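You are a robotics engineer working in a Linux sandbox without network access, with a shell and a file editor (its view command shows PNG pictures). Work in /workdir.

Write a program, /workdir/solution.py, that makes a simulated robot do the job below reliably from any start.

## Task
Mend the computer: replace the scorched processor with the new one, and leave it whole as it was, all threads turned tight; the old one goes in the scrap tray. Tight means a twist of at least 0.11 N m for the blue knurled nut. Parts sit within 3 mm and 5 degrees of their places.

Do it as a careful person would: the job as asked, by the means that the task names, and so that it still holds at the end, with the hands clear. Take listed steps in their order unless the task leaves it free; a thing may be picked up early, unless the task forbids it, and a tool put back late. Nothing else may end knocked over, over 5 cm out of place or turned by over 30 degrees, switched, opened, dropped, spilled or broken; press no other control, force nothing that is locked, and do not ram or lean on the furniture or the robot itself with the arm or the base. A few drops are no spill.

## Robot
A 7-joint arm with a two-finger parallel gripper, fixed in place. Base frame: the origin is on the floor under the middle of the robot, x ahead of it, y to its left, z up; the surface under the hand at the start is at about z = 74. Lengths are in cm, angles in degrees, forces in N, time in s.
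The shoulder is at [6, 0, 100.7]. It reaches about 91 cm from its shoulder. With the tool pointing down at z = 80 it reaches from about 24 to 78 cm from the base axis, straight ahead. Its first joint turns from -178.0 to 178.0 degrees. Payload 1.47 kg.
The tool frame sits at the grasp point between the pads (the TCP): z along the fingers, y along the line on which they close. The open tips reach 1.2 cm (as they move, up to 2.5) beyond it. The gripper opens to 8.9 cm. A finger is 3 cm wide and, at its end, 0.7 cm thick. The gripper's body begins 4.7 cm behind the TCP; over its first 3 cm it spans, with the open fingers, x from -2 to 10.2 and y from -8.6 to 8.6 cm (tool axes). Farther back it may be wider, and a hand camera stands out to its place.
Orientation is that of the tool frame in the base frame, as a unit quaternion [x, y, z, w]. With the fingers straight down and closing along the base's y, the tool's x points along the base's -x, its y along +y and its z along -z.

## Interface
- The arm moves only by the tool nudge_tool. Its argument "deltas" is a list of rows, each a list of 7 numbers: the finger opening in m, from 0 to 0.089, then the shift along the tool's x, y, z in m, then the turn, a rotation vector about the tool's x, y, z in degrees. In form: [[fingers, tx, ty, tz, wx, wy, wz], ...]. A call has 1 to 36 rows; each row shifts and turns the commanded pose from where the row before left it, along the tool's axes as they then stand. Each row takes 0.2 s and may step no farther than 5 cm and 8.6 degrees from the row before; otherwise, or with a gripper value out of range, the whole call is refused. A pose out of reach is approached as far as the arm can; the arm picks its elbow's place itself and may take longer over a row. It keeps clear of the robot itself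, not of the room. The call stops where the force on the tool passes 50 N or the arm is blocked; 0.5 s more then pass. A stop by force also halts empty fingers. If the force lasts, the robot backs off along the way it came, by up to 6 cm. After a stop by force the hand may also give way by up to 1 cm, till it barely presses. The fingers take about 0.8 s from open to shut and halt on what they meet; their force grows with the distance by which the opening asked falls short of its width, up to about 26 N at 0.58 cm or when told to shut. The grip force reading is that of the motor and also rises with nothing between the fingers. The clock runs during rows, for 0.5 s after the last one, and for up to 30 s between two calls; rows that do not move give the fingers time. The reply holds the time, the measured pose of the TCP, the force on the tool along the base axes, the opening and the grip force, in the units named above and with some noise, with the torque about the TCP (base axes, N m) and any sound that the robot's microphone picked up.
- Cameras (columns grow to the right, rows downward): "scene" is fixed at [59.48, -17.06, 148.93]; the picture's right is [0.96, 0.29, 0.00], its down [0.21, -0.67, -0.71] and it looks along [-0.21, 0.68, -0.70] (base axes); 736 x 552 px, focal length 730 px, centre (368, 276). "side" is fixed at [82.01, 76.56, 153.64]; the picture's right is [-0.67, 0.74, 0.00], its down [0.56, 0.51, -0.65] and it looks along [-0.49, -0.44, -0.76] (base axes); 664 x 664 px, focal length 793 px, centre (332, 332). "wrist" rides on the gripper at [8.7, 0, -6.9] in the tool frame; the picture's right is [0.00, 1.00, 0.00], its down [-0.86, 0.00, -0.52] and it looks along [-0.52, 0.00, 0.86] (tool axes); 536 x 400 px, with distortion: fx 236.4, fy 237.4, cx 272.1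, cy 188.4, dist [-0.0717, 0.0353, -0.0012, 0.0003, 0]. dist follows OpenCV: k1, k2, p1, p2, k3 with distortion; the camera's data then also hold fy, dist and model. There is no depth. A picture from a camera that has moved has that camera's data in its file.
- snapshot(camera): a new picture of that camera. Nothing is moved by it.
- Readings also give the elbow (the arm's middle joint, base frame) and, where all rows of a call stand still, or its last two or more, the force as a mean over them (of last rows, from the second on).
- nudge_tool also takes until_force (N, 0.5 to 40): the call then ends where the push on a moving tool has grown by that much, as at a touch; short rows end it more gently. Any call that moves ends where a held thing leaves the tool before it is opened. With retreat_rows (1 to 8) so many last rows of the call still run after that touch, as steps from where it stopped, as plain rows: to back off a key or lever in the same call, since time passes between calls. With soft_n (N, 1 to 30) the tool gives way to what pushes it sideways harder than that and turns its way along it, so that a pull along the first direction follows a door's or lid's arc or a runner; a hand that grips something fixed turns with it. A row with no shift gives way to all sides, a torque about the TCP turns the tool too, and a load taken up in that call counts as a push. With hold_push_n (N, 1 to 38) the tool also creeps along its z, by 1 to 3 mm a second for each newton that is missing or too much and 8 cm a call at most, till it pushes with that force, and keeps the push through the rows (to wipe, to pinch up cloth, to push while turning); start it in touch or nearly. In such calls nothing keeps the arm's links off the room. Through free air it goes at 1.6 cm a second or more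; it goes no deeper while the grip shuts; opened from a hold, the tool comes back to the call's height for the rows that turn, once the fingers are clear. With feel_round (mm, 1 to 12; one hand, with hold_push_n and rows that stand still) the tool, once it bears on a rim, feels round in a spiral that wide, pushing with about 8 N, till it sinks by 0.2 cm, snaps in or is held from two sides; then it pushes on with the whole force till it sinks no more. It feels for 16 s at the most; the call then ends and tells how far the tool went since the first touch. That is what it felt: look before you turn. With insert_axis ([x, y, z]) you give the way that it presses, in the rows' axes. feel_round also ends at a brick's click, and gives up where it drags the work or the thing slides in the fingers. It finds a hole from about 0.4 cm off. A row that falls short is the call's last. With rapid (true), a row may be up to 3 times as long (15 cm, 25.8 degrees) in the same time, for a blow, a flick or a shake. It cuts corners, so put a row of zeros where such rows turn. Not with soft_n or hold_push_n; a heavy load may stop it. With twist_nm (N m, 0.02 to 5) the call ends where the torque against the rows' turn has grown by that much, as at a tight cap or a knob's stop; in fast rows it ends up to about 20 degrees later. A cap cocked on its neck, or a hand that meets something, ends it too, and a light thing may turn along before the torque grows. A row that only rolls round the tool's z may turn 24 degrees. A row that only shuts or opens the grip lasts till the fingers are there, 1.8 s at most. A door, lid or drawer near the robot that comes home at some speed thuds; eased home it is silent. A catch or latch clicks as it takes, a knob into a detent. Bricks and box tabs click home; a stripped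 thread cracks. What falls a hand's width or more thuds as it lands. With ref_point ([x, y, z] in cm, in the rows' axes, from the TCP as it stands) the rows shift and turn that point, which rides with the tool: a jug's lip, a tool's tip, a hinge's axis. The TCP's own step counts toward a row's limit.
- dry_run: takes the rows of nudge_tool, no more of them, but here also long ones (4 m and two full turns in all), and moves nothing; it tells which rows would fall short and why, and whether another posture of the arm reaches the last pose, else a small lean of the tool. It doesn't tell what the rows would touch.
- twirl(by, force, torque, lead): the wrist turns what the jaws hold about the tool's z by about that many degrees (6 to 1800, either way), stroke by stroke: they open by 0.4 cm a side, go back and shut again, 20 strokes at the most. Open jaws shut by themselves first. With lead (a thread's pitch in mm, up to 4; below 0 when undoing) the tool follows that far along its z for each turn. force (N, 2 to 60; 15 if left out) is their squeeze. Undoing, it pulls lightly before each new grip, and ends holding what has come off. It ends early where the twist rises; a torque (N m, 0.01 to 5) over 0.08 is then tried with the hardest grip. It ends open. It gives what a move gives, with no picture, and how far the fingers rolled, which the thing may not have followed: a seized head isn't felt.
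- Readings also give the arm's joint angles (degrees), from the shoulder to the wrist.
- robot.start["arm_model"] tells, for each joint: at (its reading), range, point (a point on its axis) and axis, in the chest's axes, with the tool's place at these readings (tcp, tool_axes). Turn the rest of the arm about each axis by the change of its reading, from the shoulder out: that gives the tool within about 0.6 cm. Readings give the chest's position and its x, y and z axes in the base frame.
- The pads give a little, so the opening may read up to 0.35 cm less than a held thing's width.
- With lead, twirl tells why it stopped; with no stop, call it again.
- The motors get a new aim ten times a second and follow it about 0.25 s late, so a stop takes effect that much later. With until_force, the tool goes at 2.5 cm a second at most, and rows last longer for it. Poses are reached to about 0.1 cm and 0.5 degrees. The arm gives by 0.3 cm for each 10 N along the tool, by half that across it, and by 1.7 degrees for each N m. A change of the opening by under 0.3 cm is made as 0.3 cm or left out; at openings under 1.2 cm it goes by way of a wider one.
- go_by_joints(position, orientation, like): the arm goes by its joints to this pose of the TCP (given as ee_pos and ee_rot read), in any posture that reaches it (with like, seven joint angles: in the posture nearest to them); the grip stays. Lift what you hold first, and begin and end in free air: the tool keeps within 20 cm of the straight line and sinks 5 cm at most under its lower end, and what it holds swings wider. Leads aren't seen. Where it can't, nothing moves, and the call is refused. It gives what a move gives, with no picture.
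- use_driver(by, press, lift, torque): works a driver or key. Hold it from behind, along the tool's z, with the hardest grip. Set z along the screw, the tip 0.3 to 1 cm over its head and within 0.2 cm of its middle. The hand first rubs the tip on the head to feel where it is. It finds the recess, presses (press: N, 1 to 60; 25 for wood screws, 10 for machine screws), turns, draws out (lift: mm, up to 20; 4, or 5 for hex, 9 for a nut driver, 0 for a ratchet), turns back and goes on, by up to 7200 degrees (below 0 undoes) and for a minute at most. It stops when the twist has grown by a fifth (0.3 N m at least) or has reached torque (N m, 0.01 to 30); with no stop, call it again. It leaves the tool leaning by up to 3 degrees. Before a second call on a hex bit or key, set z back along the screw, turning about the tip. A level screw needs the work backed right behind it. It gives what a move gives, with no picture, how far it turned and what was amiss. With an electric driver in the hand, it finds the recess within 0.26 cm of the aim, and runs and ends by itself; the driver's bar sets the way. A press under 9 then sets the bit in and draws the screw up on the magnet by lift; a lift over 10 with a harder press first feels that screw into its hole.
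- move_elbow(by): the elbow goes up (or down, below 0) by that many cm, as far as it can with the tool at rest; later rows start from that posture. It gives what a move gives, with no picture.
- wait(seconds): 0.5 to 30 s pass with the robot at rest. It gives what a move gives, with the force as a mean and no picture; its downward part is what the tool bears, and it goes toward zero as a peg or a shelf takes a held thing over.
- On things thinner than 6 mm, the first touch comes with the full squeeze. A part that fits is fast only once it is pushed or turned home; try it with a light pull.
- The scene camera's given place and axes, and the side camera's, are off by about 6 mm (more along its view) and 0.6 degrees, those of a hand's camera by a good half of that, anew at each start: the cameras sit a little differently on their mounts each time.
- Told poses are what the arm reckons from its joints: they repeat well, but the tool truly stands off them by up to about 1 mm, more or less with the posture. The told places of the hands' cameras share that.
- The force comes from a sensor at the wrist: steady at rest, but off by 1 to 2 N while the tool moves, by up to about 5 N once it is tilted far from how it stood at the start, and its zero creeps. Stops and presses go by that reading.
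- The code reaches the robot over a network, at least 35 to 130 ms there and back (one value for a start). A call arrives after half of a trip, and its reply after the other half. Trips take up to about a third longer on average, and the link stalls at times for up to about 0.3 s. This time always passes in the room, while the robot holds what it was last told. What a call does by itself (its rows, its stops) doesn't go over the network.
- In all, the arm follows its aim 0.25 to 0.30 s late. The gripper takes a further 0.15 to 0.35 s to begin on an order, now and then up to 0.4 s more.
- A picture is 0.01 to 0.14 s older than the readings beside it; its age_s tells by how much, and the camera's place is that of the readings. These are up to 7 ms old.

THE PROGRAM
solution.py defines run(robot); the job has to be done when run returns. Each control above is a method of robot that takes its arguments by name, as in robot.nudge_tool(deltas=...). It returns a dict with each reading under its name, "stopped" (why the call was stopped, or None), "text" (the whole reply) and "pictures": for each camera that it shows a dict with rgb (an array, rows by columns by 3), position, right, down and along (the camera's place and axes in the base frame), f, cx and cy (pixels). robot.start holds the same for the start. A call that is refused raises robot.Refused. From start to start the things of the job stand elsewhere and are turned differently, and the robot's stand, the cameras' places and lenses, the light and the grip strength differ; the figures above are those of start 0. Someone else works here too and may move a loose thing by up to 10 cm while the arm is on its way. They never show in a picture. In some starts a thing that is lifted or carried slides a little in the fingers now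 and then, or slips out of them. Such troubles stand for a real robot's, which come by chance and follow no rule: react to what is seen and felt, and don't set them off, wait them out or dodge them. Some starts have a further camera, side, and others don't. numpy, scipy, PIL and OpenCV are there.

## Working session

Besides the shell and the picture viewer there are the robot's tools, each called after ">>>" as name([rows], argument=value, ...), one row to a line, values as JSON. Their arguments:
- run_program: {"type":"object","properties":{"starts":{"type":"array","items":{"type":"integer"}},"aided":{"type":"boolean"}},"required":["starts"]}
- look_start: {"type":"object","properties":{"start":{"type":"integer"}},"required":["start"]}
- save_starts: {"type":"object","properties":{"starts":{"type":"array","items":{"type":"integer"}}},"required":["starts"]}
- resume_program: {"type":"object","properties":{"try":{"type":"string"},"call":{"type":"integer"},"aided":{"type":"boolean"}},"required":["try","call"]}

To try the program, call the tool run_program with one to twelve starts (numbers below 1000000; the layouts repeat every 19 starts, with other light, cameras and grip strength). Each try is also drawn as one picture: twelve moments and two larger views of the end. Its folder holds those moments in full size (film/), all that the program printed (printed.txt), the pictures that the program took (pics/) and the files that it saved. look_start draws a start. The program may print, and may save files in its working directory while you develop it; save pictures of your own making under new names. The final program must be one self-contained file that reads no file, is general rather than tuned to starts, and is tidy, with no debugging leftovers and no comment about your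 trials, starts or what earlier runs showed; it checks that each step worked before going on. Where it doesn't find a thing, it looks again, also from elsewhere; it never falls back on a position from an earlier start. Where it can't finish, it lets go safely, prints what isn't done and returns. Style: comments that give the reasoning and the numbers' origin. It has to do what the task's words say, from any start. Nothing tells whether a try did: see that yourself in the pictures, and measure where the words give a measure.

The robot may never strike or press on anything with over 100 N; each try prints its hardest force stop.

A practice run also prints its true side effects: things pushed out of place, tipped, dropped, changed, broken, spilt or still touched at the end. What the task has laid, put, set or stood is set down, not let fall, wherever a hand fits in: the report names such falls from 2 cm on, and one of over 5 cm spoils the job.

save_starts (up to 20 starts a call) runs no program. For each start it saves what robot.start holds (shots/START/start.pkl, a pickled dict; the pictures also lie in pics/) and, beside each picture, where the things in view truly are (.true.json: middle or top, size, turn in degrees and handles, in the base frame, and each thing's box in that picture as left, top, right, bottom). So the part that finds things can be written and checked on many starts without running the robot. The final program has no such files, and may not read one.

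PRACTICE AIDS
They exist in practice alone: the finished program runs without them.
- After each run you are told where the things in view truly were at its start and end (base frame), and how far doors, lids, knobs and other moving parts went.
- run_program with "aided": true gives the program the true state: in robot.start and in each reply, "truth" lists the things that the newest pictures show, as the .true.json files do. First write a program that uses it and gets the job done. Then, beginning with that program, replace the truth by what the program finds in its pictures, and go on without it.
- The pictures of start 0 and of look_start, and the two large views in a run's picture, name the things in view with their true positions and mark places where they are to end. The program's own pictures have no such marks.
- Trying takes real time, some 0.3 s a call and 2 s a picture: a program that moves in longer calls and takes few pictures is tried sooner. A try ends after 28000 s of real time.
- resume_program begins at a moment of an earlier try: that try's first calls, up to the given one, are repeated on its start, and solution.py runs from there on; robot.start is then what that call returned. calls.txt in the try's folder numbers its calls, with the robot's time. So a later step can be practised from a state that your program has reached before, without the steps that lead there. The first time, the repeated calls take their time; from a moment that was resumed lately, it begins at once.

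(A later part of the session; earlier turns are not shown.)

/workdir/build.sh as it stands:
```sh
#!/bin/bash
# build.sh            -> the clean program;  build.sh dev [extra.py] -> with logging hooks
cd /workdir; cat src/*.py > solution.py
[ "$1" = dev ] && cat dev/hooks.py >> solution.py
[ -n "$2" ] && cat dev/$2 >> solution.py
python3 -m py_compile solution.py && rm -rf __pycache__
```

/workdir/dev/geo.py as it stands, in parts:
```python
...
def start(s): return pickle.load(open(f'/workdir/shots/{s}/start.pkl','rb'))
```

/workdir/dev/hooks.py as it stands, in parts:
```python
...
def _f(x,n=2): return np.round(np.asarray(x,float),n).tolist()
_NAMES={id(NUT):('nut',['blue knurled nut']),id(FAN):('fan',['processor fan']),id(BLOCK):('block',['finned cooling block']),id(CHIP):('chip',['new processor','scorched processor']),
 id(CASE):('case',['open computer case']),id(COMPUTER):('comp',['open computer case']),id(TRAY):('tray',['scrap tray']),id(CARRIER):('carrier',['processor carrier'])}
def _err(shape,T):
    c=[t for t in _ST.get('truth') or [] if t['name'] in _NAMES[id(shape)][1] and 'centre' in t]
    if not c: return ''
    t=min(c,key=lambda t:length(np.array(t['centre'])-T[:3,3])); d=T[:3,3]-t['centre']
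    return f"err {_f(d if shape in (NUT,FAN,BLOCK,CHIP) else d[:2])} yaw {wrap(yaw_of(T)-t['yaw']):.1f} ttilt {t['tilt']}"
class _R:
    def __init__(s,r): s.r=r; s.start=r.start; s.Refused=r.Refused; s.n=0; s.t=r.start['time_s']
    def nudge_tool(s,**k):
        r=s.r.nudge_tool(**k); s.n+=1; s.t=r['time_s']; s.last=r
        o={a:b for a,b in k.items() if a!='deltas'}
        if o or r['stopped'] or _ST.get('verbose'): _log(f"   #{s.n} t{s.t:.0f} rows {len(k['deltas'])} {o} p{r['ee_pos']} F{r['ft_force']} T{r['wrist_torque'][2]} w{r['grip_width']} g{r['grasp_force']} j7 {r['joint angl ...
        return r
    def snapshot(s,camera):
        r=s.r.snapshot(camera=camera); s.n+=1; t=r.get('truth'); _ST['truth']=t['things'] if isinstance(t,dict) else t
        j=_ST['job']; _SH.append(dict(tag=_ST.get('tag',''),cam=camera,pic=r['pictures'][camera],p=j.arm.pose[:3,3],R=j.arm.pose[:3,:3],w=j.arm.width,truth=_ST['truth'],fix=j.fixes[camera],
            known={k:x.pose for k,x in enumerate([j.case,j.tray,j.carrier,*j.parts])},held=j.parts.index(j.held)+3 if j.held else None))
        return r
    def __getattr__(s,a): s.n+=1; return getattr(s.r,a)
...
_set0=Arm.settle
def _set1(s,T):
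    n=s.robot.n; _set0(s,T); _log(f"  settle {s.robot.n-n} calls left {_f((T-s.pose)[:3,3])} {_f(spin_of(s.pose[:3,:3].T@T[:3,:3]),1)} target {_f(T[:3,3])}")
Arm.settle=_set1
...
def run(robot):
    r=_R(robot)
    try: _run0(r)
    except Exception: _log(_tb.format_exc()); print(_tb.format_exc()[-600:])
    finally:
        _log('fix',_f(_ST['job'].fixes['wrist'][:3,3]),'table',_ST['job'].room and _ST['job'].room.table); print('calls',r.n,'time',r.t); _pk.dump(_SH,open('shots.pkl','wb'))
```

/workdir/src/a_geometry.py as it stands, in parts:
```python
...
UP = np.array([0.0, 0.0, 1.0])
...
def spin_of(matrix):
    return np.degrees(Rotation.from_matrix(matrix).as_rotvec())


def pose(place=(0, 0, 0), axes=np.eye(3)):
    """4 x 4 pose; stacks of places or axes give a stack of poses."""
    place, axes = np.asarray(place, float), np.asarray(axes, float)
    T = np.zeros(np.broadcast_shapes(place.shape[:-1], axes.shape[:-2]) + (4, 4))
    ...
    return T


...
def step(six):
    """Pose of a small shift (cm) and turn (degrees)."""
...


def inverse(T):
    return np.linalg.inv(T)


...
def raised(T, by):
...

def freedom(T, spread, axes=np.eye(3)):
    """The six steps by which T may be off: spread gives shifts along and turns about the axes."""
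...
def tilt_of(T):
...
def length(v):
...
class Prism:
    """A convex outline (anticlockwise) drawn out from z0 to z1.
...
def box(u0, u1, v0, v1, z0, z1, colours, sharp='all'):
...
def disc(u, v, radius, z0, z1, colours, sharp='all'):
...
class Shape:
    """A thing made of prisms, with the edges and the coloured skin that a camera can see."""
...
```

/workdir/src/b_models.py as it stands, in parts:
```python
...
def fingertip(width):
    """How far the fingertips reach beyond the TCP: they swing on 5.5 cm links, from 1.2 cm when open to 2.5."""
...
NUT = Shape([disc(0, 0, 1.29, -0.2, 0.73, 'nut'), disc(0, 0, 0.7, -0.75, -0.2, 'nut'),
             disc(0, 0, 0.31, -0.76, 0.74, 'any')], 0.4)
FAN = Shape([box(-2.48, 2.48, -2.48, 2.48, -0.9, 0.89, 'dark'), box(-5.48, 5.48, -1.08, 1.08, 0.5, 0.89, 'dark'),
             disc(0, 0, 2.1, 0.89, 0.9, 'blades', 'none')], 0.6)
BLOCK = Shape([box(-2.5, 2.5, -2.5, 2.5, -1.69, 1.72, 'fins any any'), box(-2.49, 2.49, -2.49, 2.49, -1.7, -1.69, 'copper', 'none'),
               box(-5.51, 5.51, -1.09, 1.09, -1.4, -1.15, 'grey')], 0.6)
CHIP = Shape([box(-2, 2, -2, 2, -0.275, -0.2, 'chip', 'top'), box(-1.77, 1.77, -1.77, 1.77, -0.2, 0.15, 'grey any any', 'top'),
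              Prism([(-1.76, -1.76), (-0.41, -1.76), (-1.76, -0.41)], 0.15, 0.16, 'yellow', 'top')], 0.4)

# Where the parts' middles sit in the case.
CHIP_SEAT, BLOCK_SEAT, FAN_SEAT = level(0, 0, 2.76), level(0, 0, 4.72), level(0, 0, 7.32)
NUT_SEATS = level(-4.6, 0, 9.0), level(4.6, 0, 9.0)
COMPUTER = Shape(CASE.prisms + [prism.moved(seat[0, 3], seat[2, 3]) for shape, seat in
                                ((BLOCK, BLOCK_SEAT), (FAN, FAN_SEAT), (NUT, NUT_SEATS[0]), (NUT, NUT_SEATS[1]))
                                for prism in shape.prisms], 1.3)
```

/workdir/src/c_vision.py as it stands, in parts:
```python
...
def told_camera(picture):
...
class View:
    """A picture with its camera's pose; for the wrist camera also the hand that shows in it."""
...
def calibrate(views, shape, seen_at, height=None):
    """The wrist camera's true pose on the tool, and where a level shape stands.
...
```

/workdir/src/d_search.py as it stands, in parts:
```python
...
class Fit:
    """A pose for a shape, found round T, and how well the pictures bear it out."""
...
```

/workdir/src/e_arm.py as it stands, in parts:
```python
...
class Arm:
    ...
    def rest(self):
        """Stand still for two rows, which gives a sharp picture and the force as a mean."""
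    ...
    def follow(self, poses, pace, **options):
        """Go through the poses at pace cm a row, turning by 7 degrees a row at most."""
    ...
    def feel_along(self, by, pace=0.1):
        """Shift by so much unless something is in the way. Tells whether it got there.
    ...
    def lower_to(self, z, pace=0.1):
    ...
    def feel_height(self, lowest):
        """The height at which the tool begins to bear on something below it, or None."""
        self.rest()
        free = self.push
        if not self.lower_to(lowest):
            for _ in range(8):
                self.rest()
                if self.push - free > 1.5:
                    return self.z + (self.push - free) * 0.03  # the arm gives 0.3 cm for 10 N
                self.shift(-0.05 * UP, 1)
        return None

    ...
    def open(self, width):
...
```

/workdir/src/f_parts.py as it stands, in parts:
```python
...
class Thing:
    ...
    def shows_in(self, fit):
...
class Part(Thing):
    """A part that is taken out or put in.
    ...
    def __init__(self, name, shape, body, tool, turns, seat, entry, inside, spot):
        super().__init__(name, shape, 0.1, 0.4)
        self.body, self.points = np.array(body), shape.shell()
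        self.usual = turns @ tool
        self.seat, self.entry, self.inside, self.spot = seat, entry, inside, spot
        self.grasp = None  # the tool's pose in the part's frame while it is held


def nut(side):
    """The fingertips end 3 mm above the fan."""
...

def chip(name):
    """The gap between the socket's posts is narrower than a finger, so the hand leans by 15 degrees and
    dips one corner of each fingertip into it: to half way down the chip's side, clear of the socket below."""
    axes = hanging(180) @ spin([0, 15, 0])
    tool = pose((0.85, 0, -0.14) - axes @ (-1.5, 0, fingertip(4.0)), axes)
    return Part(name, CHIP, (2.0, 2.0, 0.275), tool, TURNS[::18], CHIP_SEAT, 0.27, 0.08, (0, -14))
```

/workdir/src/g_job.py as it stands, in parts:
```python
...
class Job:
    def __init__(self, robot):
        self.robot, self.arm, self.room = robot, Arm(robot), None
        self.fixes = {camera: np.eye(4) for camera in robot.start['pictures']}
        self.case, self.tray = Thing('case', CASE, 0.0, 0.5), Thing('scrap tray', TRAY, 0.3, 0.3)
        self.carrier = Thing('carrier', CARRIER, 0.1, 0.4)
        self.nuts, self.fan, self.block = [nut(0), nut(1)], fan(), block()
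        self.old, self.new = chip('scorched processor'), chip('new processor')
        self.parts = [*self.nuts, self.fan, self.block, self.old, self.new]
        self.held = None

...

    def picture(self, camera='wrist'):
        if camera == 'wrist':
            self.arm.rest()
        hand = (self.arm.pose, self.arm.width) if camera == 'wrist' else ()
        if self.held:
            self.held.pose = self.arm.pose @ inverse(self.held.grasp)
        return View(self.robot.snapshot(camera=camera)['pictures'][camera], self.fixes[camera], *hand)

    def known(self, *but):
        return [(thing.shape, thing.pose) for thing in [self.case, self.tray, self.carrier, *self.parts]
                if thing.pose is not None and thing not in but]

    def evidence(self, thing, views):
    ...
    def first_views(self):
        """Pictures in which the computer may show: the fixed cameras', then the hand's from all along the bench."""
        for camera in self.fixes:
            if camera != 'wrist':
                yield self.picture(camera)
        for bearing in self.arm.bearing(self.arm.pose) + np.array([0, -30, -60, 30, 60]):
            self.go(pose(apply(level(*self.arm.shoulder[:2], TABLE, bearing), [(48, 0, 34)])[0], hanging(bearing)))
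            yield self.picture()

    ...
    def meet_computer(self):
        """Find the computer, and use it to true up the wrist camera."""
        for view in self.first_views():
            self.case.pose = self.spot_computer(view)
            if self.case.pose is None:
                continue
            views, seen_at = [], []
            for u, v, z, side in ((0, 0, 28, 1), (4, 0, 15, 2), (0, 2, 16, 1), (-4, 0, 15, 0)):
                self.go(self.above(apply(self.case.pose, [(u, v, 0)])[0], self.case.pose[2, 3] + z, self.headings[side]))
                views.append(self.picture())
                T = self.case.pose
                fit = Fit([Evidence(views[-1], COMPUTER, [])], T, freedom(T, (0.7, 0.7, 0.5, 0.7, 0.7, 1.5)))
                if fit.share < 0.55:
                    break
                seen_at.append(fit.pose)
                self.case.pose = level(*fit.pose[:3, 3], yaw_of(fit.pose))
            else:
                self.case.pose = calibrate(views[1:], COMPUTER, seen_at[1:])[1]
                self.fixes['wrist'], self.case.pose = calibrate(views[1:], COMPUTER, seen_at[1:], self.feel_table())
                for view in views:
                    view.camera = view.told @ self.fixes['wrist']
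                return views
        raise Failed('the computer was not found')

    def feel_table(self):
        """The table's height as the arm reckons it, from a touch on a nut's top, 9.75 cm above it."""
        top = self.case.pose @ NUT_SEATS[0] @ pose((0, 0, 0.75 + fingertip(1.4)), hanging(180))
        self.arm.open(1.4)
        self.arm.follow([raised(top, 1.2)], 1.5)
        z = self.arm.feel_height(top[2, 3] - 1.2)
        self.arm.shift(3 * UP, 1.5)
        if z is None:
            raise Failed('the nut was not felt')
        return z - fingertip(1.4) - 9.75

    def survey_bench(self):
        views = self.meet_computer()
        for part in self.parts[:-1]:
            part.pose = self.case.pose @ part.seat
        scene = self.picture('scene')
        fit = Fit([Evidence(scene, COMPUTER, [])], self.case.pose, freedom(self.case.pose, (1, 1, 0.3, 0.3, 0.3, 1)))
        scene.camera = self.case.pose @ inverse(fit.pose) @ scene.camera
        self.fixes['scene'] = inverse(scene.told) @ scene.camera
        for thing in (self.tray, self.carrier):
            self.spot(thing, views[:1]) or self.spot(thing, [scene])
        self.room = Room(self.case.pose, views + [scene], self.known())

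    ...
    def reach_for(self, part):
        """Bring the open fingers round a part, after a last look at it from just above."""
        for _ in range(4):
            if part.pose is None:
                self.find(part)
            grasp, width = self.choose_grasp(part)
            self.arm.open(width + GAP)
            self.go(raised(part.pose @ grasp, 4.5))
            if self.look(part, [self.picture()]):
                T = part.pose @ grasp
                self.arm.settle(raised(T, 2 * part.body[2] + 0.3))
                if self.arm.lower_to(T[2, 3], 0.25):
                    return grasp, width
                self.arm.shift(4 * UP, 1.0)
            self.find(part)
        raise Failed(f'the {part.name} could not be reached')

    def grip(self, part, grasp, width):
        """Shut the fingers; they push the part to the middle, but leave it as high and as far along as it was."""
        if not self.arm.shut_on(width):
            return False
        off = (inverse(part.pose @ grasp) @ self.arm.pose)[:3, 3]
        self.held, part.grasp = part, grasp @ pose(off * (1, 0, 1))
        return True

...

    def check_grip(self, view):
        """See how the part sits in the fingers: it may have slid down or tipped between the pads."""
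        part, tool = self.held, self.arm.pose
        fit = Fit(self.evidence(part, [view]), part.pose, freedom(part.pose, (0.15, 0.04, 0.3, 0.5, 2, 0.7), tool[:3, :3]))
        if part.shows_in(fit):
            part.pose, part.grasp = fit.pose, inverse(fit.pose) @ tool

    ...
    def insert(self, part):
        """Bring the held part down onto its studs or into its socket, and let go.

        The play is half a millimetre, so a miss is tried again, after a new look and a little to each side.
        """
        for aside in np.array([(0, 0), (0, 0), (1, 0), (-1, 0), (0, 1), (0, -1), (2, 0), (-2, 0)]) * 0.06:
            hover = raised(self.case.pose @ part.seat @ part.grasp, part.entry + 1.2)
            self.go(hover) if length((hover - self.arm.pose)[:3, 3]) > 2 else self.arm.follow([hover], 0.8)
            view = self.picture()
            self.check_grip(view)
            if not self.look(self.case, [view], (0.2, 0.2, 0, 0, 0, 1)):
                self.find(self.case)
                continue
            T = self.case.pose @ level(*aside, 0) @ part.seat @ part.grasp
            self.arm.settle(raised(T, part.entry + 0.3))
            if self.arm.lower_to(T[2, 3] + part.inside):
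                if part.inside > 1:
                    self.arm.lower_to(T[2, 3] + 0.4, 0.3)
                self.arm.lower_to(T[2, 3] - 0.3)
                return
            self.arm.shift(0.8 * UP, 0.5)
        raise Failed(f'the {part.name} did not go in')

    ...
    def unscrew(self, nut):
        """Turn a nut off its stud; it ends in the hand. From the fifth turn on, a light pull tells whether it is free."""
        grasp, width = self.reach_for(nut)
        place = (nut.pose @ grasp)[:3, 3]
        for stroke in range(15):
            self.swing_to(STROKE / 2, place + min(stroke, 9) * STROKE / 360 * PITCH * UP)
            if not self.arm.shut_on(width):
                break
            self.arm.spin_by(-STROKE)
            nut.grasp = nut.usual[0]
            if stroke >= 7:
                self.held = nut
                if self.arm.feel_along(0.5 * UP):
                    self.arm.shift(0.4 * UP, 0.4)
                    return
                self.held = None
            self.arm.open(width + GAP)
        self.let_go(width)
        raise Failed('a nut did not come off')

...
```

View /workdir/v/s.png

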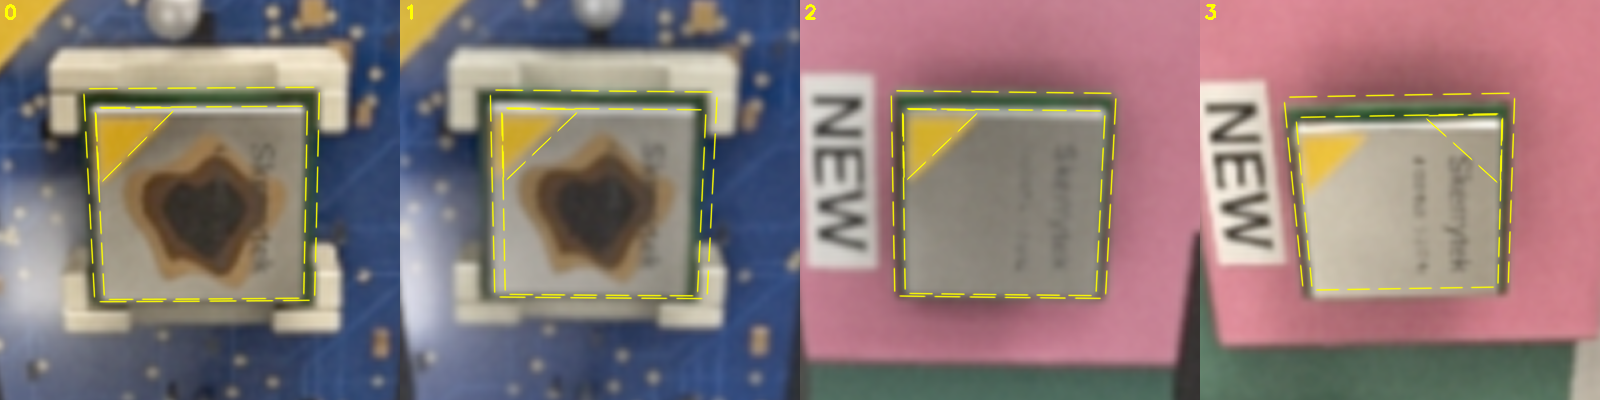

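```bash
cd /workdir; cat > dev/ed.py <<'E'
import re
class Ed:
    def __init__(s,name): s.p='/workdir/'+(name if '/' in name else [f for f in __import__('glob').glob('src/*.py',root_dir='/workdir') if f[4]==name][0]); s.t=open(s.p).read()
    def sub(s,a,b,n=1):
        assert s.t.count(a)>=1,('missing',a[:70]); assert n==0 or s.t.count(a)==n,('count',s.t.count(a),a[:70]); s.t=s.t.replace(a,b); return s
    def span(s,name):
        m=re.search(r'^( *)(@property\n *)?(def|class) '+name+r'\b.*\n',s.t,re.M); assert m,('no def',name); ind=len(m.group(1))
        e=re.search(r'\n+(?= {0,%d}\S)'%ind,s.t[m.end():]); return m.start(),(m.end()+e.start()+1 if e else len(s.t))
    def defn(s,name,new):
        a,b=s.span(name); s.t=s.t[:a]+new.lstrip('\n')+s.t[b:] if new else s.t[:a]+s.t[b:].lstrip('\n'); return s
    def after(s,name,new):
        a,b=s.span(name); s.t=s.t[:b]+new+s.t[b:]; return s
    def save(s): open(s.p,'w').write(s.t)
E
cd dev; python3 - <<'E'
from ed import Ed
b=Ed('b')
i=b.t.index('CHIP = Shape('); j=b.t.index('# Where the parts')
b.t=b.t[:i]+'''CHIP = Shape([box(-2, 2, -2, 2, -0.275, -0.2, 'chip', 'top'), box(-1.77, 1.77, -1.77, 1.77, -0.2, 0.15, 'grey any any', 'top'),
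              Prism([(-1.76, -1.76), (-0.41, -1.76), (-1.76, -0.41)], 0.15, 0.16, 'yellow', 'top')], 0.4)
SCORCHED = Shape(CHIP.prisms + [disc(0, 0, 1.35, 0.15, 0.16, 'any', 'none')], 0.4)

'''+b.t[j:]
b.save()
f=Ed('f'); f.sub("def chip(name):","def chip(name, shape):").sub("Part(name, CHIP,","Part(name, shape,").sub("(0.85, 0, -0.14)","(0.85, 0, -0.17)")
f.sub("        self.grasp = None  # the tool's pose in the part's frame while it is held\n","        self.grasp = None  # the tool's pose in the part's frame while it is held\n        self.grasp_seen = None  # and what the camera made of that\n"); f.save()
e=Ed('e')
e.defn('settle','''
    def settle(self, T, within):
        """Get to a pose close by: within so many cm across, and ten times as many degrees.

        The joints stick by about 0.5 mm and then let go, so that correcting all of an error overshoots.
        """
        self.follow([T], 0.8)
        for tries in range(12):
            error = inverse(self.pose) @ T
            shift, turn = error[:3, 3], spin_of(error[:3, :3])
            if max(length((T - self.pose)[:2, 3]), length(shift) / 4, length(turn) / 12) < within + 0.002 * tries:
                return
            self.run([step(0.5 * np.r_[shift, turn])])
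''')
e.defn('feel_along','''
    def feel_to(self, z, pace=0.06):
        """Go up or down to a height unless something is in the way. Tells whether it got there.

        The reading is off by up to 2 N in motion, so a touch is taken as 2.5 N and has to come twice at one height.
        """
        way = np.sign(z - self.z)
        for _ in range(6):
            before = self.z
            if not self.shift((z - self.z) * UP, pace, until_force=2.5) and way * (self.z - before) < 0.12:
                return False
            if way * (z - self.z) < 0.05 and not self.stopped:
                break
        return not self.stopped
''').defn('lower_to','').sub('self.lower_to(','self.feel_to(').save()
g=Ed('g')
g.sub("self.fixes = {camera: np.eye(4) for camera in robot.start['pictures']}","self.cameras = {name: told_camera(picture) for name, picture in robot.start['pictures'].items()}\n        self.mount = inverse(self.arm.pose) @ self.cameras.pop('wrist')")
g.sub("chip('scorched processor'), chip('new processor')","chip('scorched processor', SCORCHED), chip('new processor', CHIP)")
g.defn('picture','''
    def picture(self, camera='wrist'):
        """The hand camera's pose is taken from the tool's, which its own told place strays from by up to 1 mm."""
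        if camera != 'wrist':
            return View(self.robot.snapshot(camera=camera)['pictures'][camera], self.cameras[camera])
        self.arm.rest()
        tool = self.arm.pose
        if self.held:
            self.held.pose = tool @ inverse(self.held.grasp)
        return View(self.robot.snapshot(camera=camera)['pictures'][camera], tool @ self.mount, tool, self.arm.width)
''')
g.sub("""        for camera in self.fixes:
            if camera != 'wrist':
                yield self.picture(camera)""","""        for camera in self.cameras:
            yield self.picture(camera)""")
g.sub("((0, 0, 28, 1), (4, 0, 15, 2), (0, 2, 16, 1), (-4, 0, 15, 0))","((0, 0, 28, 1), (5, 0, 15, 2), (0, -4, 16, 1), (-6, 0, 15, 0))")
g.sub("""calibrate(views[1:], COMPUTER, seen_at[1:])[1]""","calibrate(views, COMPUTER, seen_at)[1]").sub("self.fixes['wrist'], self.case.pose = calibrate(views[1:], COMPUTER, seen_at[1:], self.feel_table())","self.mount, self.case.pose = calibrate(views, COMPUTER, seen_at, self.feel_table())")
g.sub("view.camera = view.told @ self.fixes['wrist']","view.camera = view.tool @ self.mount")
g.sub("""        scene.camera = self.case.pose @ inverse(fit.pose) @ scene.camera
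        self.fixes['scene'] = inverse(scene.told) @ scene.camera
""","""        self.cameras['scene'] = scene.camera = self.case.pose @ inverse(fit.pose) @ scene.camera
""")
g.sub("return z - fingertip(1.4) - 9.75","return z - fingertip(1.4) - 9.9")
g.sub("self.arm.settle(raised(T, 2 * part.body[2] + 0.3))","self.arm.settle(raised(T, 2 * part.body[2] + 0.3), 0.05)").sub("self.arm.settle(raised(T, part.entry + 0.3))","self.arm.settle(raised(T, part.entry + 0.3), 0.025)")
g.sub("self.arm.lower_to(","self.arm.feel_to(",0).sub("self.arm.feel_along(0.5 * UP)","self.arm.feel_to(self.arm.z + 0.5, 0.1)")
g.sub("""        self.held, part.grasp = part, grasp @ pose(off * (1, 0, 1))
        return True""","""        self.take(part, grasp @ pose(off * (1, 0, 1)))
        return True

    def take(self, part, grasp):
        self.held, part.grasp = part, grasp
        part.grasp_seen = self.see_grasp(self.picture(), grasp)""")
g.defn('check_grip','''
    def see_grasp(self, view, grasp):
        part, T = self.held, view.tool @ inverse(grasp)
        fit = Fit(self.evidence(part, [view]), T, freedom(T, (0.15, 0.04, 0.3, 0.5, 2, 0.7), view.tool[:3, :3]))
        return inverse(fit.pose) @ view.tool if part.shows_in(fit) else grasp

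    def check_grip(self, view):
        """See whether the part has slid or tipped between the pads.

        One picture at close range tells a change better than it tells the pose itself, so only the change is used.
        """
        part = self.held
        seen = self.see_grasp(view, part.grasp_seen)
        change = seen @ inverse(part.grasp_seen)
        if length(change[:3, 3]) > 0.2 or tilt_of(change) > 2.5:
            part.grasp, part.grasp_seen = change @ part.grasp, seen
            part.pose = view.tool @ inverse(part.grasp)
''')
g.sub("""            nut.grasp = nut.usual[0]
            if stroke >= 7:
                self.held = nut
                if self.arm.feel_to(self.arm.z + 0.5, 0.1):
                    self.arm.shift(0.4 * UP, 0.4)
                    return
                self.held = None
""","""            if stroke >= 7 and self.arm.feel_to(self.arm.z + 0.5, 0.1):
                self.arm.shift(0.4 * UP, 0.4)
                self.take(nut, nut.usual[0])
                return
""")
g.save()
h=Ed('dev/hooks.py')
h.sub("fix=j.fixes[camera],","camera=j.arm.pose@j.mount if camera=='wrist' else j.cameras[camera],").sub("id(CHIP):('chip',['new processor','scorched processor']),","id(CHIP):('chip',['new processor']),id(SCORCHED):('old',['scorched processor']),").sub("(NUT,FAN,BLOCK,CHIP)","(NUT,FAN,BLOCK,CHIP,SCORCHED)")
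h.sub("def _set1(s,T):\n    n=s.robot.n; _set0(s,T);","def _set1(s,T,w):\n    n=s.robot.n; _set0(s,T,w);").sub("_f(_ST['job'].fixes['wrist'][:3,3])","_f(_ST['job'].mount[:3,3])")
h.sub("""(r['stopped'] or '')[:70])""","""_short(r['stopped']))""").sub("class _R:","def _short(t): return '' if not t else t.replace('stopped in row','@').replace('the force on the tool changed by as much as was asked','touch')[:90]\nclass _R:")
h.sub("print(_tb.format_exc()[-600:])","print(_tb.format_exc()[-200:])")
h.save()
E
cd ..; ./build.sh dev
```

```text
(no output)
```

>>> run_program(starts=[0,7,10,13], aided=true)

```text
start 0: the program ran to its end; ended at 873 s after 566 calls; force stops 0; side effects: pc nut is still touched; picture: runs/017_start0/film.png
truly, at the start (base frame, cm): new processor middle [29.5, 57.1, 76.1], turned -33.0 degrees; finned cooling block middle [40.7, 40.7, 78.7], turned -45.0 degrees; processor fan middle [40.7, 40.7, 81.3], turned -45.0 degrees; blue knurled nut middle [37.4, 43.9, 83.0], turned -45.0 degrees; blue knurled nut middle [43.9, 37.4, 83.0], turned -45.0 degrees; scrap tray top [61.8, 30.0, 74.4], turned -45.0 degrees; processor carrier middle [29.5, 57.1, 74.9], turned -33.0 degrees
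truly, at the end (base frame, cm): new processor middle [40.7, 40.6, 76.8], turned -45.0 degrees; finned cooling block middle [40.7, 40.6, 78.7], turned -45.0 degrees; processor fan middle [40.6, 40.5, 81.8], turned -45.0 degrees; blue knurled nut middle [37.4, 43.9, 82.7], turned -26.0 degrees; blue knurled nut middle [43.9, 37.4, 85.2], turned -77.0 degrees; scorched processor middle [61.8, 29.9, 74.7], turned -105.0 degrees; scrap tray top [61.8, 30.0, 74.4], turned -45.0 degrees; open computer case middle [40.6, 40.6, 78.6], turned -45.0 degrees; scrap tray middle [61.8, 30.0, 75.2], turned -45.0 degrees; processor carrier middle [29.5, 57.1, 74.9], turned -33.0 degrees; computer leaflet middle [63.9, 58.1, 87.3], turned -31.0 degrees
Failed in insert blue nut: the blue nut did not go in
n g
    try: return f(s,*a,**k)
                ~^^^^^^^^^^
  File "solution.py", line 1204, in insert
    raise Failed(f'the {part.name} did not go in')
<run_path>.Failed: the blue nut did not go in

calls 566 time 873.1

start 7: the program ran to its end; ended at 421 s after 268 calls; force stops 0; side effects: none; picture: runs/017_start7/film.png
truly, at the start (base frame, cm): new processor middle [30.2, 61.8, 76.1], turned -44.0 degrees; finned cooling block middle [33.6, 40.7, 78.7], turned -45.0 degrees; processor fan middle [33.6, 40.7, 81.3], turned -45.0 degrees; blue knurled nut middle [30.3, 43.9, 83.0], turned -45.0 degrees; blue knurled nut middle [36.8, 37.4, 83.0], turned -45.0 degrees; scrap tray top [44.6, 21.4, 74.4], turned -85.0 degrees; open computer case middle [33.6, 40.7, 78.6], turned -45.0 degrees; scrap tray middle [44.6, 21.4, 75.2], turned -85.0 degrees; processor carrier middle [30.2, 61.8, 74.9], turned -44.0 degrees; computer leaflet middle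 [55.4, 61.3, 87.3], turned -41.0 degrees
truly, at the end (base frame, cm): new processor middle [33.6, 40.7, 76.8], turned -45.0 degrees; finned cooling block middle [27.6, 16.8, 75.7], turned -45.0 degrees; processor fan middle [15.0, 36.7, 74.9], turned -45.0 degrees; blue knurled nut middle [19.1, 29.8, 74.7], turned -92.0 degrees; blue knurled nut middle [22.5, 26.3, 74.7], turned 151.0 degrees; scorched processor middle [44.6, 21.5, 74.7], turned -15.0 degrees; scrap tray top [44.6, 21.4, 74.4], turned -85.0 degrees; scrap tray middle [44.6, 21.4, 75.2], turned -85.0 degrees; open computer case middle [33.6, 40.6, 78.6], turned -45.0 degrees; processor carrier middle [30.2, 61.9, 74.9], turned -44.0 degrees
Failed in find cooling block: the cooling block was not found
    try: return f(s,*a,**k)
                ~^^^^^^^^^^
  File "solution.py", line 1054, in find
    raise Failed(f'the {thing.name} was not found')
<run_path>.Failed: the cooling block was not found

calls 268 time 421.2

start 10: the program ran to its end; ended at 401 s after 242 calls; force stops 0; side effects: none; picture: runs/017_start10/film.png
truly, at the start (base frame, cm): new processor middle [40.0, 62.4, 76.1], turned -72.0 degrees; finned cooling block middle [51.3, 44.2, 78.7], turned -45.0 degrees; processor fan middle [51.3, 44.2, 81.3], turned -45.0 degrees; blue knurled nut middle [48.0, 47.4, 83.0], turned -45.0 degrees; blue knurled nut middle [54.5, 40.9, 83.0], turned -45.0 degrees; scrap tray top [60.8, 25.6, 74.4], turned -41.0 degrees; scrap tray middle [60.8, 25.6, 75.2], turned -41.0 degrees
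truly, at the end (base frame, cm): new processor middle [51.2, 44.1, 76.9], turned -44.0 degrees; finned cooling block middle [47.4, 26.6, 75.7], turned -45.0 degrees; processor fan middle [33.8, 40.1, 74.9], turned -45.0 degrees; blue knurled nut middle [36.8, 33.1, 74.7], turned 160.0 degrees; blue knurled nut middle [40.3, 29.7, 74.7], turned -61.0 degrees; scorched processor middle [60.8, 25.7, 74.7], turned -105.0 degrees; scrap tray top [60.8, 25.6, 74.4], turned -41.0 degrees; open computer case middle [51.2, 44.2, 78.6], turned -45.0 degrees; scrap tray middle [60.8, 25.6, 75.2], turned -41.0 degrees; processor carrier middle [40.0, 62.4, 74.9], turned -72.0 degrees; computer leaflet middle [74.6, 60.9, 87.3], turned -34.0 degrees
Dropped in insert new processor: 
    return self.run(inverse(path[:-1]) @ path[1:], **options)
           ~~~~~~~~^^^^^^^^^^^^^^^^^^^^^^^^^^^^^^^^^^^^^^^^^^
  File "solution.py", line 672, in run
    raise Dropped
<run_path>.Dropped

calls 242 time 400.7

start 13: the program ran to its end; ended at 803 s after 539 calls; force stops 0; side effects: pc nut is still touched; picture: runs/017_start13/film.png
truly, at the start (base frame, cm): new processor middle [28.2, 62.9, 76.1], turned -58.0 degrees; finned cooling block middle [44.2, 44.2, 78.7], turned -45.0 degrees; processor fan middle [44.2, 44.2, 81.3], turned -45.0 degrees; blue knurled nut middle [40.9, 47.4, 83.0], turned -45.0 degrees; blue knurled nut middle [47.4, 40.9, 83.0], turned -45.0 degrees; scrap tray top [69.2, 36.0, 74.4], turned -38.0 degrees
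truly, at the end (base frame, cm): new processor middle [44.2, 44.1, 76.8], turned -45.0 degrees; finned cooling block middle [44.2, 44.1, 78.7], turned -45.0 degrees; processor fan middle [44.1, 44.0, 81.8], turned -45.0 degrees; blue knurled nut middle [40.9, 47.4, 82.7], turned -24.0 degrees; blue knurled nut middle [47.4, 41.0, 85.2], turned -76.0 degrees; scorched processor middle [69.0, 36.0, 74.7], turned -105.0 degrees; scrap tray top [69.2, 36.0, 74.4], turned -38.0 degrees; open computer case middle [44.2, 44.2, 78.6], turned -45.0 degrees; scrap tray middle [69.2, 36.0, 75.2], turned -38.0 degrees; computer leaflet middle [53.7, 68.1, 87.3], turned -44.0 degrees; processor carrier middle [28.2, 62.9, 74.9], turned -58.0 degrees
Failed in insert blue nut: the blue nut did not go in
n g
    try: return f(s,*a,**k)
                ~^^^^^^^^^^
  File "solution.py", line 1204, in insert
    raise Failed(f'the {part.name} did not go in')
<run_path>.Failed: the blue nut did not go in

calls 539 time 803.3
```

```bash
cd /workdir; cat > dev/lg.sh <<'E'
#!/bin/bash
# lg.sh RUN START_PATTERN N  : condensed log
sed -n "/$2/,\$p" /workdir/runs/$1/log.txt | sed -E "s/\{'until_force': ([0-9.]+)\}/uf\1/; s/\{'twist_nm': ([0-9.]+)\}/tw\1/; s/, /,/g; s/ ttilt 0//; s/ t[0-9]+ rows/ r/; s/^ +/ /" | cut -c1-${4:-140} | head -${3:-60}
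E
chmod +x dev/lg.sh; dev/lg.sh 017_start0 "^insert new" 92 | grep -v "^ settle [0-9] calls"; tail -qn1 runs/017*/log.txt
```

```text
insert new processor #242 t394
 fit[29] chip c0.72 o0.63 s0.91 moved [-0.01,-0.0,0.02] [0.2,-0.4,0.2] err [-0.04,-0.06,0.07] yaw 0.2
 fit[29] case c0.46 o0.75 s0.82 moved [-0.03,-0.03,0.0] [0.0,0.0,0.1] err [0.07,-0.08] yaw 0.1
 settle 10 calls left [-0.03,-0.03,-0.06] [0.1,0.3,0.1] target [40.68,40.6,79.91]
 #256 r 10 uf2.5 p[40.71,40.64,79.56] F[0.5,-0.7,0.0] T0.02 w3.99 g25.5 j7 -97.9 @ 10: touch; the commanded pose now lies on the row's line,
 #257 r 3 uf2.5 p[40.7,40.63,79.42] F[0.4,-0.4,-0.1] T0.02 w3.99 g25.6 j7 -97.9 
 #258 r 7 uf2.5 p[40.69,40.64,79.35] F[0.5,-0.5,0.4] T0.02 w3.99 g25.4 j7 -98.0 @ 4: touch; the commanded pose now lies on the row's line,as
 fit[30] chip c0.63 o0.68 s0.79 moved [-0.05,0.04,0.01] [0.0,-0.0,0.1] err [-0.04,-0.02,-0.03] yaw 0.2
pick cooling block #262 t420
 fit[31] block c0.85 o0.61 s0.83 moved [-0.02,0.02,0.0] [-0.0,0.0,-0.1] err [0.04,-0.02,0.01] yaw 0.3
 #272 r 16 uf2.5 p[36.83,23.18,76.74] F[0.8,0.0,0.3] T0.02 w6.0 g0.1 j7 -93.8 
 fit[32] block c0.66 o0.60 s0.87 moved [0.01,-0.0,-0.06] [0.0,0.4,0.0] err [0.04,-0.04,-0.05] yaw 0.2
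 #276 r 1 uf10 p[36.81,23.17,77.07] F[0.5,-0.3,-1.7] T0.02 w5.02 g25.8 j7 -94.2 
insert cooling block #276 t437
 fit[33] block c0.50 o0.56 s0.77 moved [0.03,0.0,-0.68] [0.1,0.1,-0.0] err [0.1,-0.13,-0.06] yaw 0.2 ttilt 1
 fit[33] case c0.42 o0.77 s0.96 moved [0.03,-0.02,0.0] [0.0,0.0,-0.0] err [0.07,-0.11] yaw 0.1
 settle 10 calls left [-0.04,-0.01,0.01] [-0.1,0.2,-0.4] target [40.64,40.61,86.73]
 #290 r 15 uf2.5 p[40.69,40.6,85.87] F[0.7,-0.4,-1.7] T0.01 w5.02 g26.3 j7 -78.4 
 #291 r 17 uf2.5 p[40.65,40.57,80.73] F[0.7,-0.2,-2.0] T0.01 w5.02 g25.2 j7 -76.4 
 #292 r 10 uf2.5 p[40.66,40.59,80.48] F[0.8,-0.1,-1.8] T0.01 w5.02 g26.0 j7 -76.3 @ 8: touch; the commanded pose now lies on the row's line,
 #293 r 6 uf2.5 p[40.66,40.59,80.48] F[0.8,-0.1,-1.6] T0.02 w5.02 g25.8 j7 -76.3 @ 4: touch; the commanded pose now lies on the row's line,a
 fit[34] block c0.78 o0.66 s0.81 moved [-0.03,-0.01,0.0] [0.0,-0.1,-0.3] err [0.04,-0.01,0.03] yaw -0.1
pick fan #297 t468
 fit[35] fan c1.05 o0.48 s0.77 moved [0.05,-0.04,-0.01] [0.0,0.3,-0.1] err [0.01,-0.06,-0.02] yaw 0.5
 #304 r 9 uf2.5 p[23.12,36.69,76.49] F[0.7,-0.4,0.3] T0.01 w6.04 g0.0 j7 -62.3 
 fit[36] fan c1.01 o0.41 s0.74 moved [0.02,-0.0,-0.02] [-0.0,0.0,0.2] err [0.06,-0.05,-0.03] yaw -0.2
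 #308 r 1 uf10 p[23.12,36.67,76.94] F[0.5,-0.4,-0.4] T-0.01 w5.02 g24.9 j7 -62.9 
insert fan #308 t481
 fit[37] fan c0.90 o0.54 s0.76 moved [-0.0,0.0,0.0] [0.0,-0.0,0.0] err [0.01,-0.01,-0.06] yaw 0.3 ttilt 1
 fit[37] case c0.41 o0.79 s0.92 moved [-0.02,0.01,0.0] [0.0,0.0,-0.1] err [0.07,-0.09] yaw -0.0
 #314 r 15 uf2.5 p[40.64,40.62,83.87] F[0.6,-0.1,-0.1] T0.01 w5.02 g25.7 j7 -77.4 
 #315 r 21 uf2.5 p[40.65,40.69,82.98] F[1.3,-0.3,0.7] T0.01 w5.02 g26.0 j7 -77.0 @ 19: touch; the commanded pose now lies on the row's line,
 #316 r 6 uf2.5 p[40.65,40.7,82.98] F[1.0,0.0,0.8] T0.01 w5.02 g24.9 j7 -77.0 @ 5: touch; the commanded pose now lies on the row's line,as f
 fit[38] fan c0.85 o0.51 s0.63 moved [-0.12,0.04,0.0] [0.0,-0.2,0.3] err [0.01,0.02,0.02] yaw 0.3
pick blue nut #320 t503
 fit[39] nut c0.82 o0.63 s0.83 moved [-0.03,-0.01,-0.0] [-0.0,-0.0,-1.0] err [0.03,0.02,0.05] yaw 165.6
 #328 r 8 uf2.5 p[26.1,29.66,76.72] F[0.5,-0.4,0.1] T0.01 w3.61 g0.1 j7 -75.3 
 fit[40] nut c0.65 o0.51 s0.74 moved [0.02,0.01,0.04] [-0.0,-0.7,-0.0] err [-0.07,0.01,-0.02] yaw 165.7
 #332 r 1 uf10 p[26.11,29.71,77.15] F[0.0,-0.6,0.0] T0.0 w2.51 g25.7 j7 -76.0 
insert blue nut #332 t517
 fit[41] nut c0.88 o0.58 s0.78 moved [0.01,0.0,-0.01] [-0.0,-0.3,-0.0] err [0.01,-0.01,0.08] yaw 166.1
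 fit[41] case c0.40 o0.78 s0.92 moved [0.03,0.01,0.0] [0.0,0.0,0.1] err [0.1,-0.1] yaw 0.1
 #340 r 11 uf2.5 p[37.4,43.93,85.97] F[0.5,-0.4,-0.2] T0.02 w2.51 g25.4 j7 -72.2 
 #341 r 3 uf2.5 p[37.41,43.91,85.73] F[0.1,-0.4,0.0] T0.01 w2.51 g25.1 j7 -72.1 
 #342 r 16 uf2.5 p[37.38,43.92,85.59] F[0.3,-0.5,-0.2] T0.02 w2.51 g25.5 j7 -72.0 @ 3: touch; the commanded pose now lies on the row's line,
 #343 r 14 uf2.5 p[37.37,43.92,85.59] F[0.3,-0.2,0.4] T0.01 w2.51 g25.3 j7 -72.0 @ 5: touch; the commanded pose now lies on the row's line,a
screw_down blue nut #343 t533
 #349 r 10 tw0.12 p[37.45,43.83,85.44] F[0.9,0.1,0.4] T0.04 w2.58 g25.6 j7 110.9 
 #356 r 10 tw0.12 p[37.44,43.83,85.34] F[-0.1,-0.1,0.1] T0.02 w2.55 g24.8 j7 119.7 
 #363 r 10 tw0.12 p[37.44,43.8,85.38] F[-0.3,-2.9,0.5] T0.02 w2.55 g25.3 j7 120.3 
 #370 r 10 tw0.12 p[37.41,43.86,85.26] F[0.6,0.7,-0.2] T-0.01 w2.55 g25.0 j7 118.8 
 #377 r 10 tw0.12 p[37.44,43.8,85.27] F[3.1,-0.7,0.3] T0.03 w2.55 g25.0 j7 120.9 
 #384 r 10 tw0.12 p[37.45,43.84,85.16] F[1.0,-2.7,0.1] T-0.01 w2.55 g25.2 j7 120.2 
 #391 r 10 tw0.12 p[37.44,43.88,85.12] F[0.4,-0.4,-0.1] T0.01 w2.55 g25.2 j7 120.2 
 #398 r 35 tw0.16 p[37.42,43.8,85.14] F[1.0,-1.8,1.3] T0.01 w2.51 g24.9 j7 120.2 
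 #405 r 35 tw0.16 p[37.43,43.82,85.06] F[0.5,-0.8,-0.4] T0.0 w2.51 g24.9 j7 120.0 
 #412 r 35 tw0.16 p[37.44,43.8,84.91] F[0.7,-0.7,0.2] T-0.01 w2.51 g25.5 j7 119.2 
 #419 r 35 tw0.16 p[37.41,43.88,84.97] F[-2.9,0.6,-0.3] T0.04 w2.51 g25.4 j7 120.1 
 #426 r 35 tw0.16 p[37.44,43.84,84.9] F[0.1,-0.4,-0.1] T0.0 w2.51 g25.1 j7 119.7 
 #433 r 35 tw0.16 p[37.42,43.79,84.92] F[-0.5,-3.7,0.1] T0.03 w2.51 g25.2 j7 120.3 
 #440 r 35 tw0.16 p[37.43,43.83,84.96] F[0.0,-0.9,-0.3] T0.03 w2.51 g25.2 j7 119.6 
 #447 r 35 tw0.16 p[37.44,43.84,84.91] F[-2.6,-2.7,0.8] T0.03 w2.51 g25.5 j7 120.7 
 #454 r 35 tw0.16 p[37.55,43.8,84.86] F[0.7,-0.7,-0.2] T-0.01 w2.55 g25.3 j7 72.0 @ 30: the torque grew by the amount asked; the commanded p
 fit[42] nut c0.82 o0.60 s0.57 moved [0.18,0.08,-0.0] [0.0,-0.0,0.0] err [0.22,-0.12,0.3] yaw -19.9
pick blue nut #459 t766
 fit[43] nut c0.87 o0.63 s0.83 moved [0.01,0.01,-0.0] [-0.0,0.0,0.1] err [-0.0,0.01,0.05] yaw 31.2
 #469 r 8 uf2.5 p[29.71,26.08,76.69] F[0.6,-0.7,-0.1] T0.01 w3.57 g0.1 j7 -85.7 
 fit[44] nut c0.65 o0.50 s0.74 moved [0.02,0.0,-0.02] [-0.0,-0.6,-0.0] err [0.02,-0.01,-0.08] yaw 31.2 ttilt 1
 #473 r 1 uf10 p[29.71,26.06,77.13] F[0.2,-0.5,-0.8] T0.0 w2.58 g25.6 j7 -85.8 
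insert blue nut #473 t784
 fit[45] nut c0.87 o0.57 s0.83 moved [0.05,-0.0,-0.06] [0.1,-0.3,0.0] err [0.05,-0.07,-0.13] yaw 31.3 ttilt 1
 fit[45] case c0.31 o0.78 s0.90 moved [-0.05,-0.06,0.0] [0.0,0.0,0.1] err [0.01,-0.01] yaw 0.2
 #480 r 12 uf2.5 p[43.87,37.34,86.41] F[0.4,-1.1,1.4] T0.01 w2.58 g25.5 j7 -89.8 @ 5: touch; the commanded pose now lies on the row's line,a
 fit[46] nut c0.88 o0.55 s0.83 moved [0.04,-0.0,-0.05] [0.1,-0.7,0.0] err [0.04,-0.07,-0.05] yaw 31.2 ttilt 1
 fit[46] case c0.32 o0.77 s0.97 moved [0.04,0.03,0.0] [0.0,0.0,-0.0] err [0.07,-0.01] yaw 0.1
 settle 13 calls left [-0.06,0.03,-0.05] [-0.1,-0.2,0.2] target [43.94,37.33,86.32]
 #498 r 12 uf2.5 p[43.97,37.34,86.33] F[0.3,-1.0,1.5] T0.0 w2.58 g25.2 j7 -90.4 @ 4: touch; the commanded pose now lies on the row's line,as
 fit[47] nut c0.83 o0.58 s0.78 moved [-0.02,-0.01,0.05] [0.1,-2.8,0.0] err [-0.01,-0.03,-0.04] yaw 32.0 ttilt 3
 fit[47] case c0.31 o0.79 s0.92 moved [-0.02,-0.02,0.0] [0.0,0.0,-0.0] err [0.04,-0.01] yaw 0.1
 #509 r 12 uf2.5 p[44.02,37.19,86.35] F[0.9,-0.2,0.7] T0.0 w2.58 g25.5 j7 -92.8 @ 3: touch; the commanded pose now lies on the row's line,as
 fit[48] nut c0.83 o0.57 s0.83 moved [0.03,0.01,-0.03] [-0.0,-0.8,0.0] err [0.09,-0.06,-0.11] yaw 31.9 ttilt 1
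 fit[48] case c0.33 o0.80 s0.94 moved [-0.0,0.02,0.0] [0.0,0.0,0.0] err [0.06,0.0] yaw 0.1
 #519 r 12 uf2.5 p[43.99,37.33,86.35] F[0.6,-0.1,0.8] T0.01 w2.58 g25.0 j7 -92.7 @ 3: touch; the commanded pose now lies on the row's line,a
fix [8.3, -0.06, -6.8] table 74.00346501638582
fix [9.18, 0.48, -7.46] table 74.01442741420881
fix [8.45, -0.21, -7.44] table 73.97442390533548
fix [8.28, 0.41, -5.97] table 74.04851161434414
```

```bash
cd /workdir; dev/lg.sh 017_start10 "^pick new" 14; dev/lg.sh 017_start13 "^insert new" 36 | grep -E "insert|#|settle"; dev/lg.sh 017_start7 "^set_down fan" 60 | grep -E "^[a-z]|fit"
```

```text
pick new processor #230 t379
 fit[27] chip c0.46 o0.73 s0.82 moved [-0.06,0.04,0.0] [0.0,-0.0,-0.4] err [0.03,0.01,-0.0] yaw -0.3
 settle 3 calls left [-0.03,-0.02,-0.0] [0.3,0.2,-0.2] target [40.03,62.39,79.47]
 #237 r 4 uf2.5 p[40.06,62.39,78.59] F[-0.2,-0.2,-0.1] T0.0 w5.01 g0.1 j7 -60.2 
 fit[28] chip c0.55 o0.63 s0.71 moved [0.03,-0.03,-0.09] [-0.1,-2.7,-0.1] err [-0.05,-0.03,-0.09] yaw -0.7
 #241 r 1 uf10 p[40.03,62.4,78.95] F[-0.1,-0.4,-0.4] T0.0 w4.0 g27.4 j7 -60.0 
insert new processor #241 t394
 #242 r 27 {} p[51.35,44.26,80.88] F[-0.9,-0.5,-0.1] T-0.04 w2.91 g0.1 j7 -106.1 @ 27: the held thing left the tool; the commanded pose is n
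!! Dropped in insert:  #242 p[51.4,44.3,80.9]
Traceback (most recent call last):
 File "solution.py",line 1357,in run
 try: _run0(r)
 ~~~~~^^^
 File "solution.py",line 1297,in run
insert new processor #241 t373
 settle 10 calls left [0.03,-0.0,0.0] [0.1,-0.5,0.1] target [44.17,44.16,79.8]
 #255 r 9 uf2.5 p[44.13,44.16,79.41] F[0.1,0.4,-0.2] T-0.01 w4.01 g27.2 j7 -97.9 @ 9: touch; the commanded pose now lies on the row's line,a
 #256 r 2 uf2.5 p[44.13,44.16,79.41] F[-0.1,0.3,-0.2] T-0.02 w4.01 g27.4 j7 -97.9 
 #257 r 2 uf2.5 p[44.13,44.16,79.29] F[-0.2,0.1,-0.2] T-0.02 w4.01 g27.0 j7 -97.9 
 #258 r 6 uf2.5 p[44.15,44.17,79.27] F[0.1,0.1,0.6] T-0.01 w4.01 g26.9 j7 -97.8 @ 4: touch; the commanded pose now lies on the row's line,as
pick cooling block #262 t398
 settle 1 calls left [-0.04,-0.02,0.0] [0.0,0.2,-0.0] target [40.21,26.71,80.47]
 #268 r 15 uf2.5 p[40.26,26.67,76.66] F[0.3,-0.3,0.2] T0.01 w5.98 g0.0 j7 -92.8 
 #272 r 1 uf10 p[40.21,26.67,76.98] F[0.2,-0.3,-2.2] T0.01 w5.0 g27.3 j7 -92.9 
insert cooling block #272 t412
 settle 2 calls left [-0.01,0.02,0.03] [-0.2,-0.2,-0.0] target [44.19,44.12,85.97]
 #278 r 15 uf2.5 p[44.18,44.1,85.06] F[0.3,-0.2,-1.7] T0.01 w5.0 g27.7 j7 -81.4 
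 #279 r 17 uf2.5 p[44.23,44.13,80.08] F[0.2,-0.3,-1.8] T0.01 w5.0 g27.9 j7 -80.5 
 #280 r 12 uf2.5 p[44.23,44.14,79.75] F[0.2,-0.2,-0.5] T0.01 w5.0 g27.9 j7 -80.4 @ 9: touch; the commanded pose now lies on the row's line,a
 #281 r 7 uf2.5 p[44.22,44.12,79.76] F[0.3,-0.2,-1.2] T0.01 w5.0 g27.9 j7 -80.4 @ 4: touch; the commanded pose now lies on the row's line,as
pick fan #285 t435
 settle 2 calls left [-0.02,-0.03,0.03] [-0.1,0.4,-0.1] target [26.67,40.23,78.64]
 #291 r 9 uf2.5 p[26.67,40.28,76.56] F[0.1,-0.3,0.5] T0.02 w5.95 g0.0 j7 -64.8 
 #295 r 1 uf10 p[26.65,40.25,76.92] F[0.1,-0.2,-0.2] T0.01 w5.0 g21.9 j7 -65.1 
insert fan #295 t447
 settle 5 calls left [-0.01,-0.02,-0.07] [0.3,0.0,0.2] target [44.15,44.2,84.8]
 #304 r 17 uf2.5 p[44.14,44.18,83.81] F[0.0,-0.3,0.0] T0.01 w5.0 g22.1 j7 -80.7 
 #305 r 19 uf2.5 p[44.16,44.23,83.01] F[0.4,-0.4,1.3] T0.01 w5.0 g22.1 j7 -80.6 @ 18: touch; the commanded pose now lies on the row's line,a
set_down fan #186 t305
 fit[17] fan c0.96 o0.47 s0.77 moved [0.0,0.0,0.0] [0.0,-0.0,-0.0] err [0.02,0.04,0.03] yaw -0.1
 fit[18] fan c1.07 o0.53 s0.84 moved [0.02,-0.0,-0.01] [0.0,0.3,0.2] err [0.06,0.05,0.04] yaw 0.0
pick cooling block #196 t320
 fit[19] block c0.69 o0.66 s0.84 moved [0.04,-0.06,-0.01] [0.1,-0.0,0.1] err [-0.01,0.05,0.06] yaw 0.1
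 fit[20] block c0.34 o0.62 s0.76 moved [0.02,-0.01,-0.01] [-0.0,-0.4,0.2] err [0.01,0.04,0.04] yaw 0.2
set_down cooling block #207 t337
 fit[21] block c0.62 o0.62 s0.81 moved [-0.0,-0.0,-0.01] [0.1,0.2,-0.1] err [0.0,-0.05,-0.06] yaw 0.2
 fit[22] block c0.84 o0.60 s0.72 moved [-0.01,0.02,-0.03] [0.0,0.0,0.1] err [0.07,0.08,0.02] yaw 0.2
pick scorched processor #217 t353
 fit[23] old c0.25 o0.70 s0.83 moved [-0.02,-0.03,0.0] [-0.0,-0.1,-0.3] err [-0.03,0.11,0.01] yaw -0.3
 fit[24] old c0.15 o0.65 s0.89 moved [0.1,-0.01,-0.08] [-0.1,-1.0,0.3] err [0.11,0.01,-0.07] yaw 0.0
set_down scorched processor #228 t366
 fit[25] old c0.74 o0.62 s0.92 moved [0.02,0.0,0.01] [-0.1,-1.1,-0.2] err [0.1,0.04,0.01] yaw -0.3 ttilt 1
 fit[26] old c0.58 o0.65 s0.96 moved [0.02,0.02,0.01] [-0.0,-0.1,-0.1] err [0.01,0.07,0.03] yaw -0.5
pick new processor #238 t382
 fit[27] chip c0.53 o0.69 s0.82 moved [-0.03,-0.03,0.01] [-0.0,-0.1,0.1] err [-0.01,0.1,0.04] yaw 0.3
 fit[28] chip c0.53 o0.65 s0.84 moved [0.06,0.0,-0.04] [-0.0,-1.6,0.2] err [0.04,-0.02,-0.01] yaw 0.3
insert new processor #247 t395
 fit[29] chip c0.74 o0.69 s0.87 moved [-0.01,-0.0,0.01] [-0.1,-0.9,0.1] err [0.07,-0.01,0.07] yaw 0.5
 fit[29] case c0.47 o0.78 s0.76 moved [0.02,-0.02,0.0] [0.0,0.0,0.1] err [0.0,0.09] yaw 0.1
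 fit[30] chip c0.68 o0.70 s0.74 moved [-0.03,0.02,0.0] [0.0,0.0,0.2] err [-0.0,0.03,0.01] yaw 0.3
pick cooling block #264 t416
 fit[31] block c-0.56 o0.09 s0.04 moved [0.82,-2.03,0.01] [-0.0,0.1,4.2] err [1.22,4.37,0.03] yaw 4.4
find cooling block #268 t421
```

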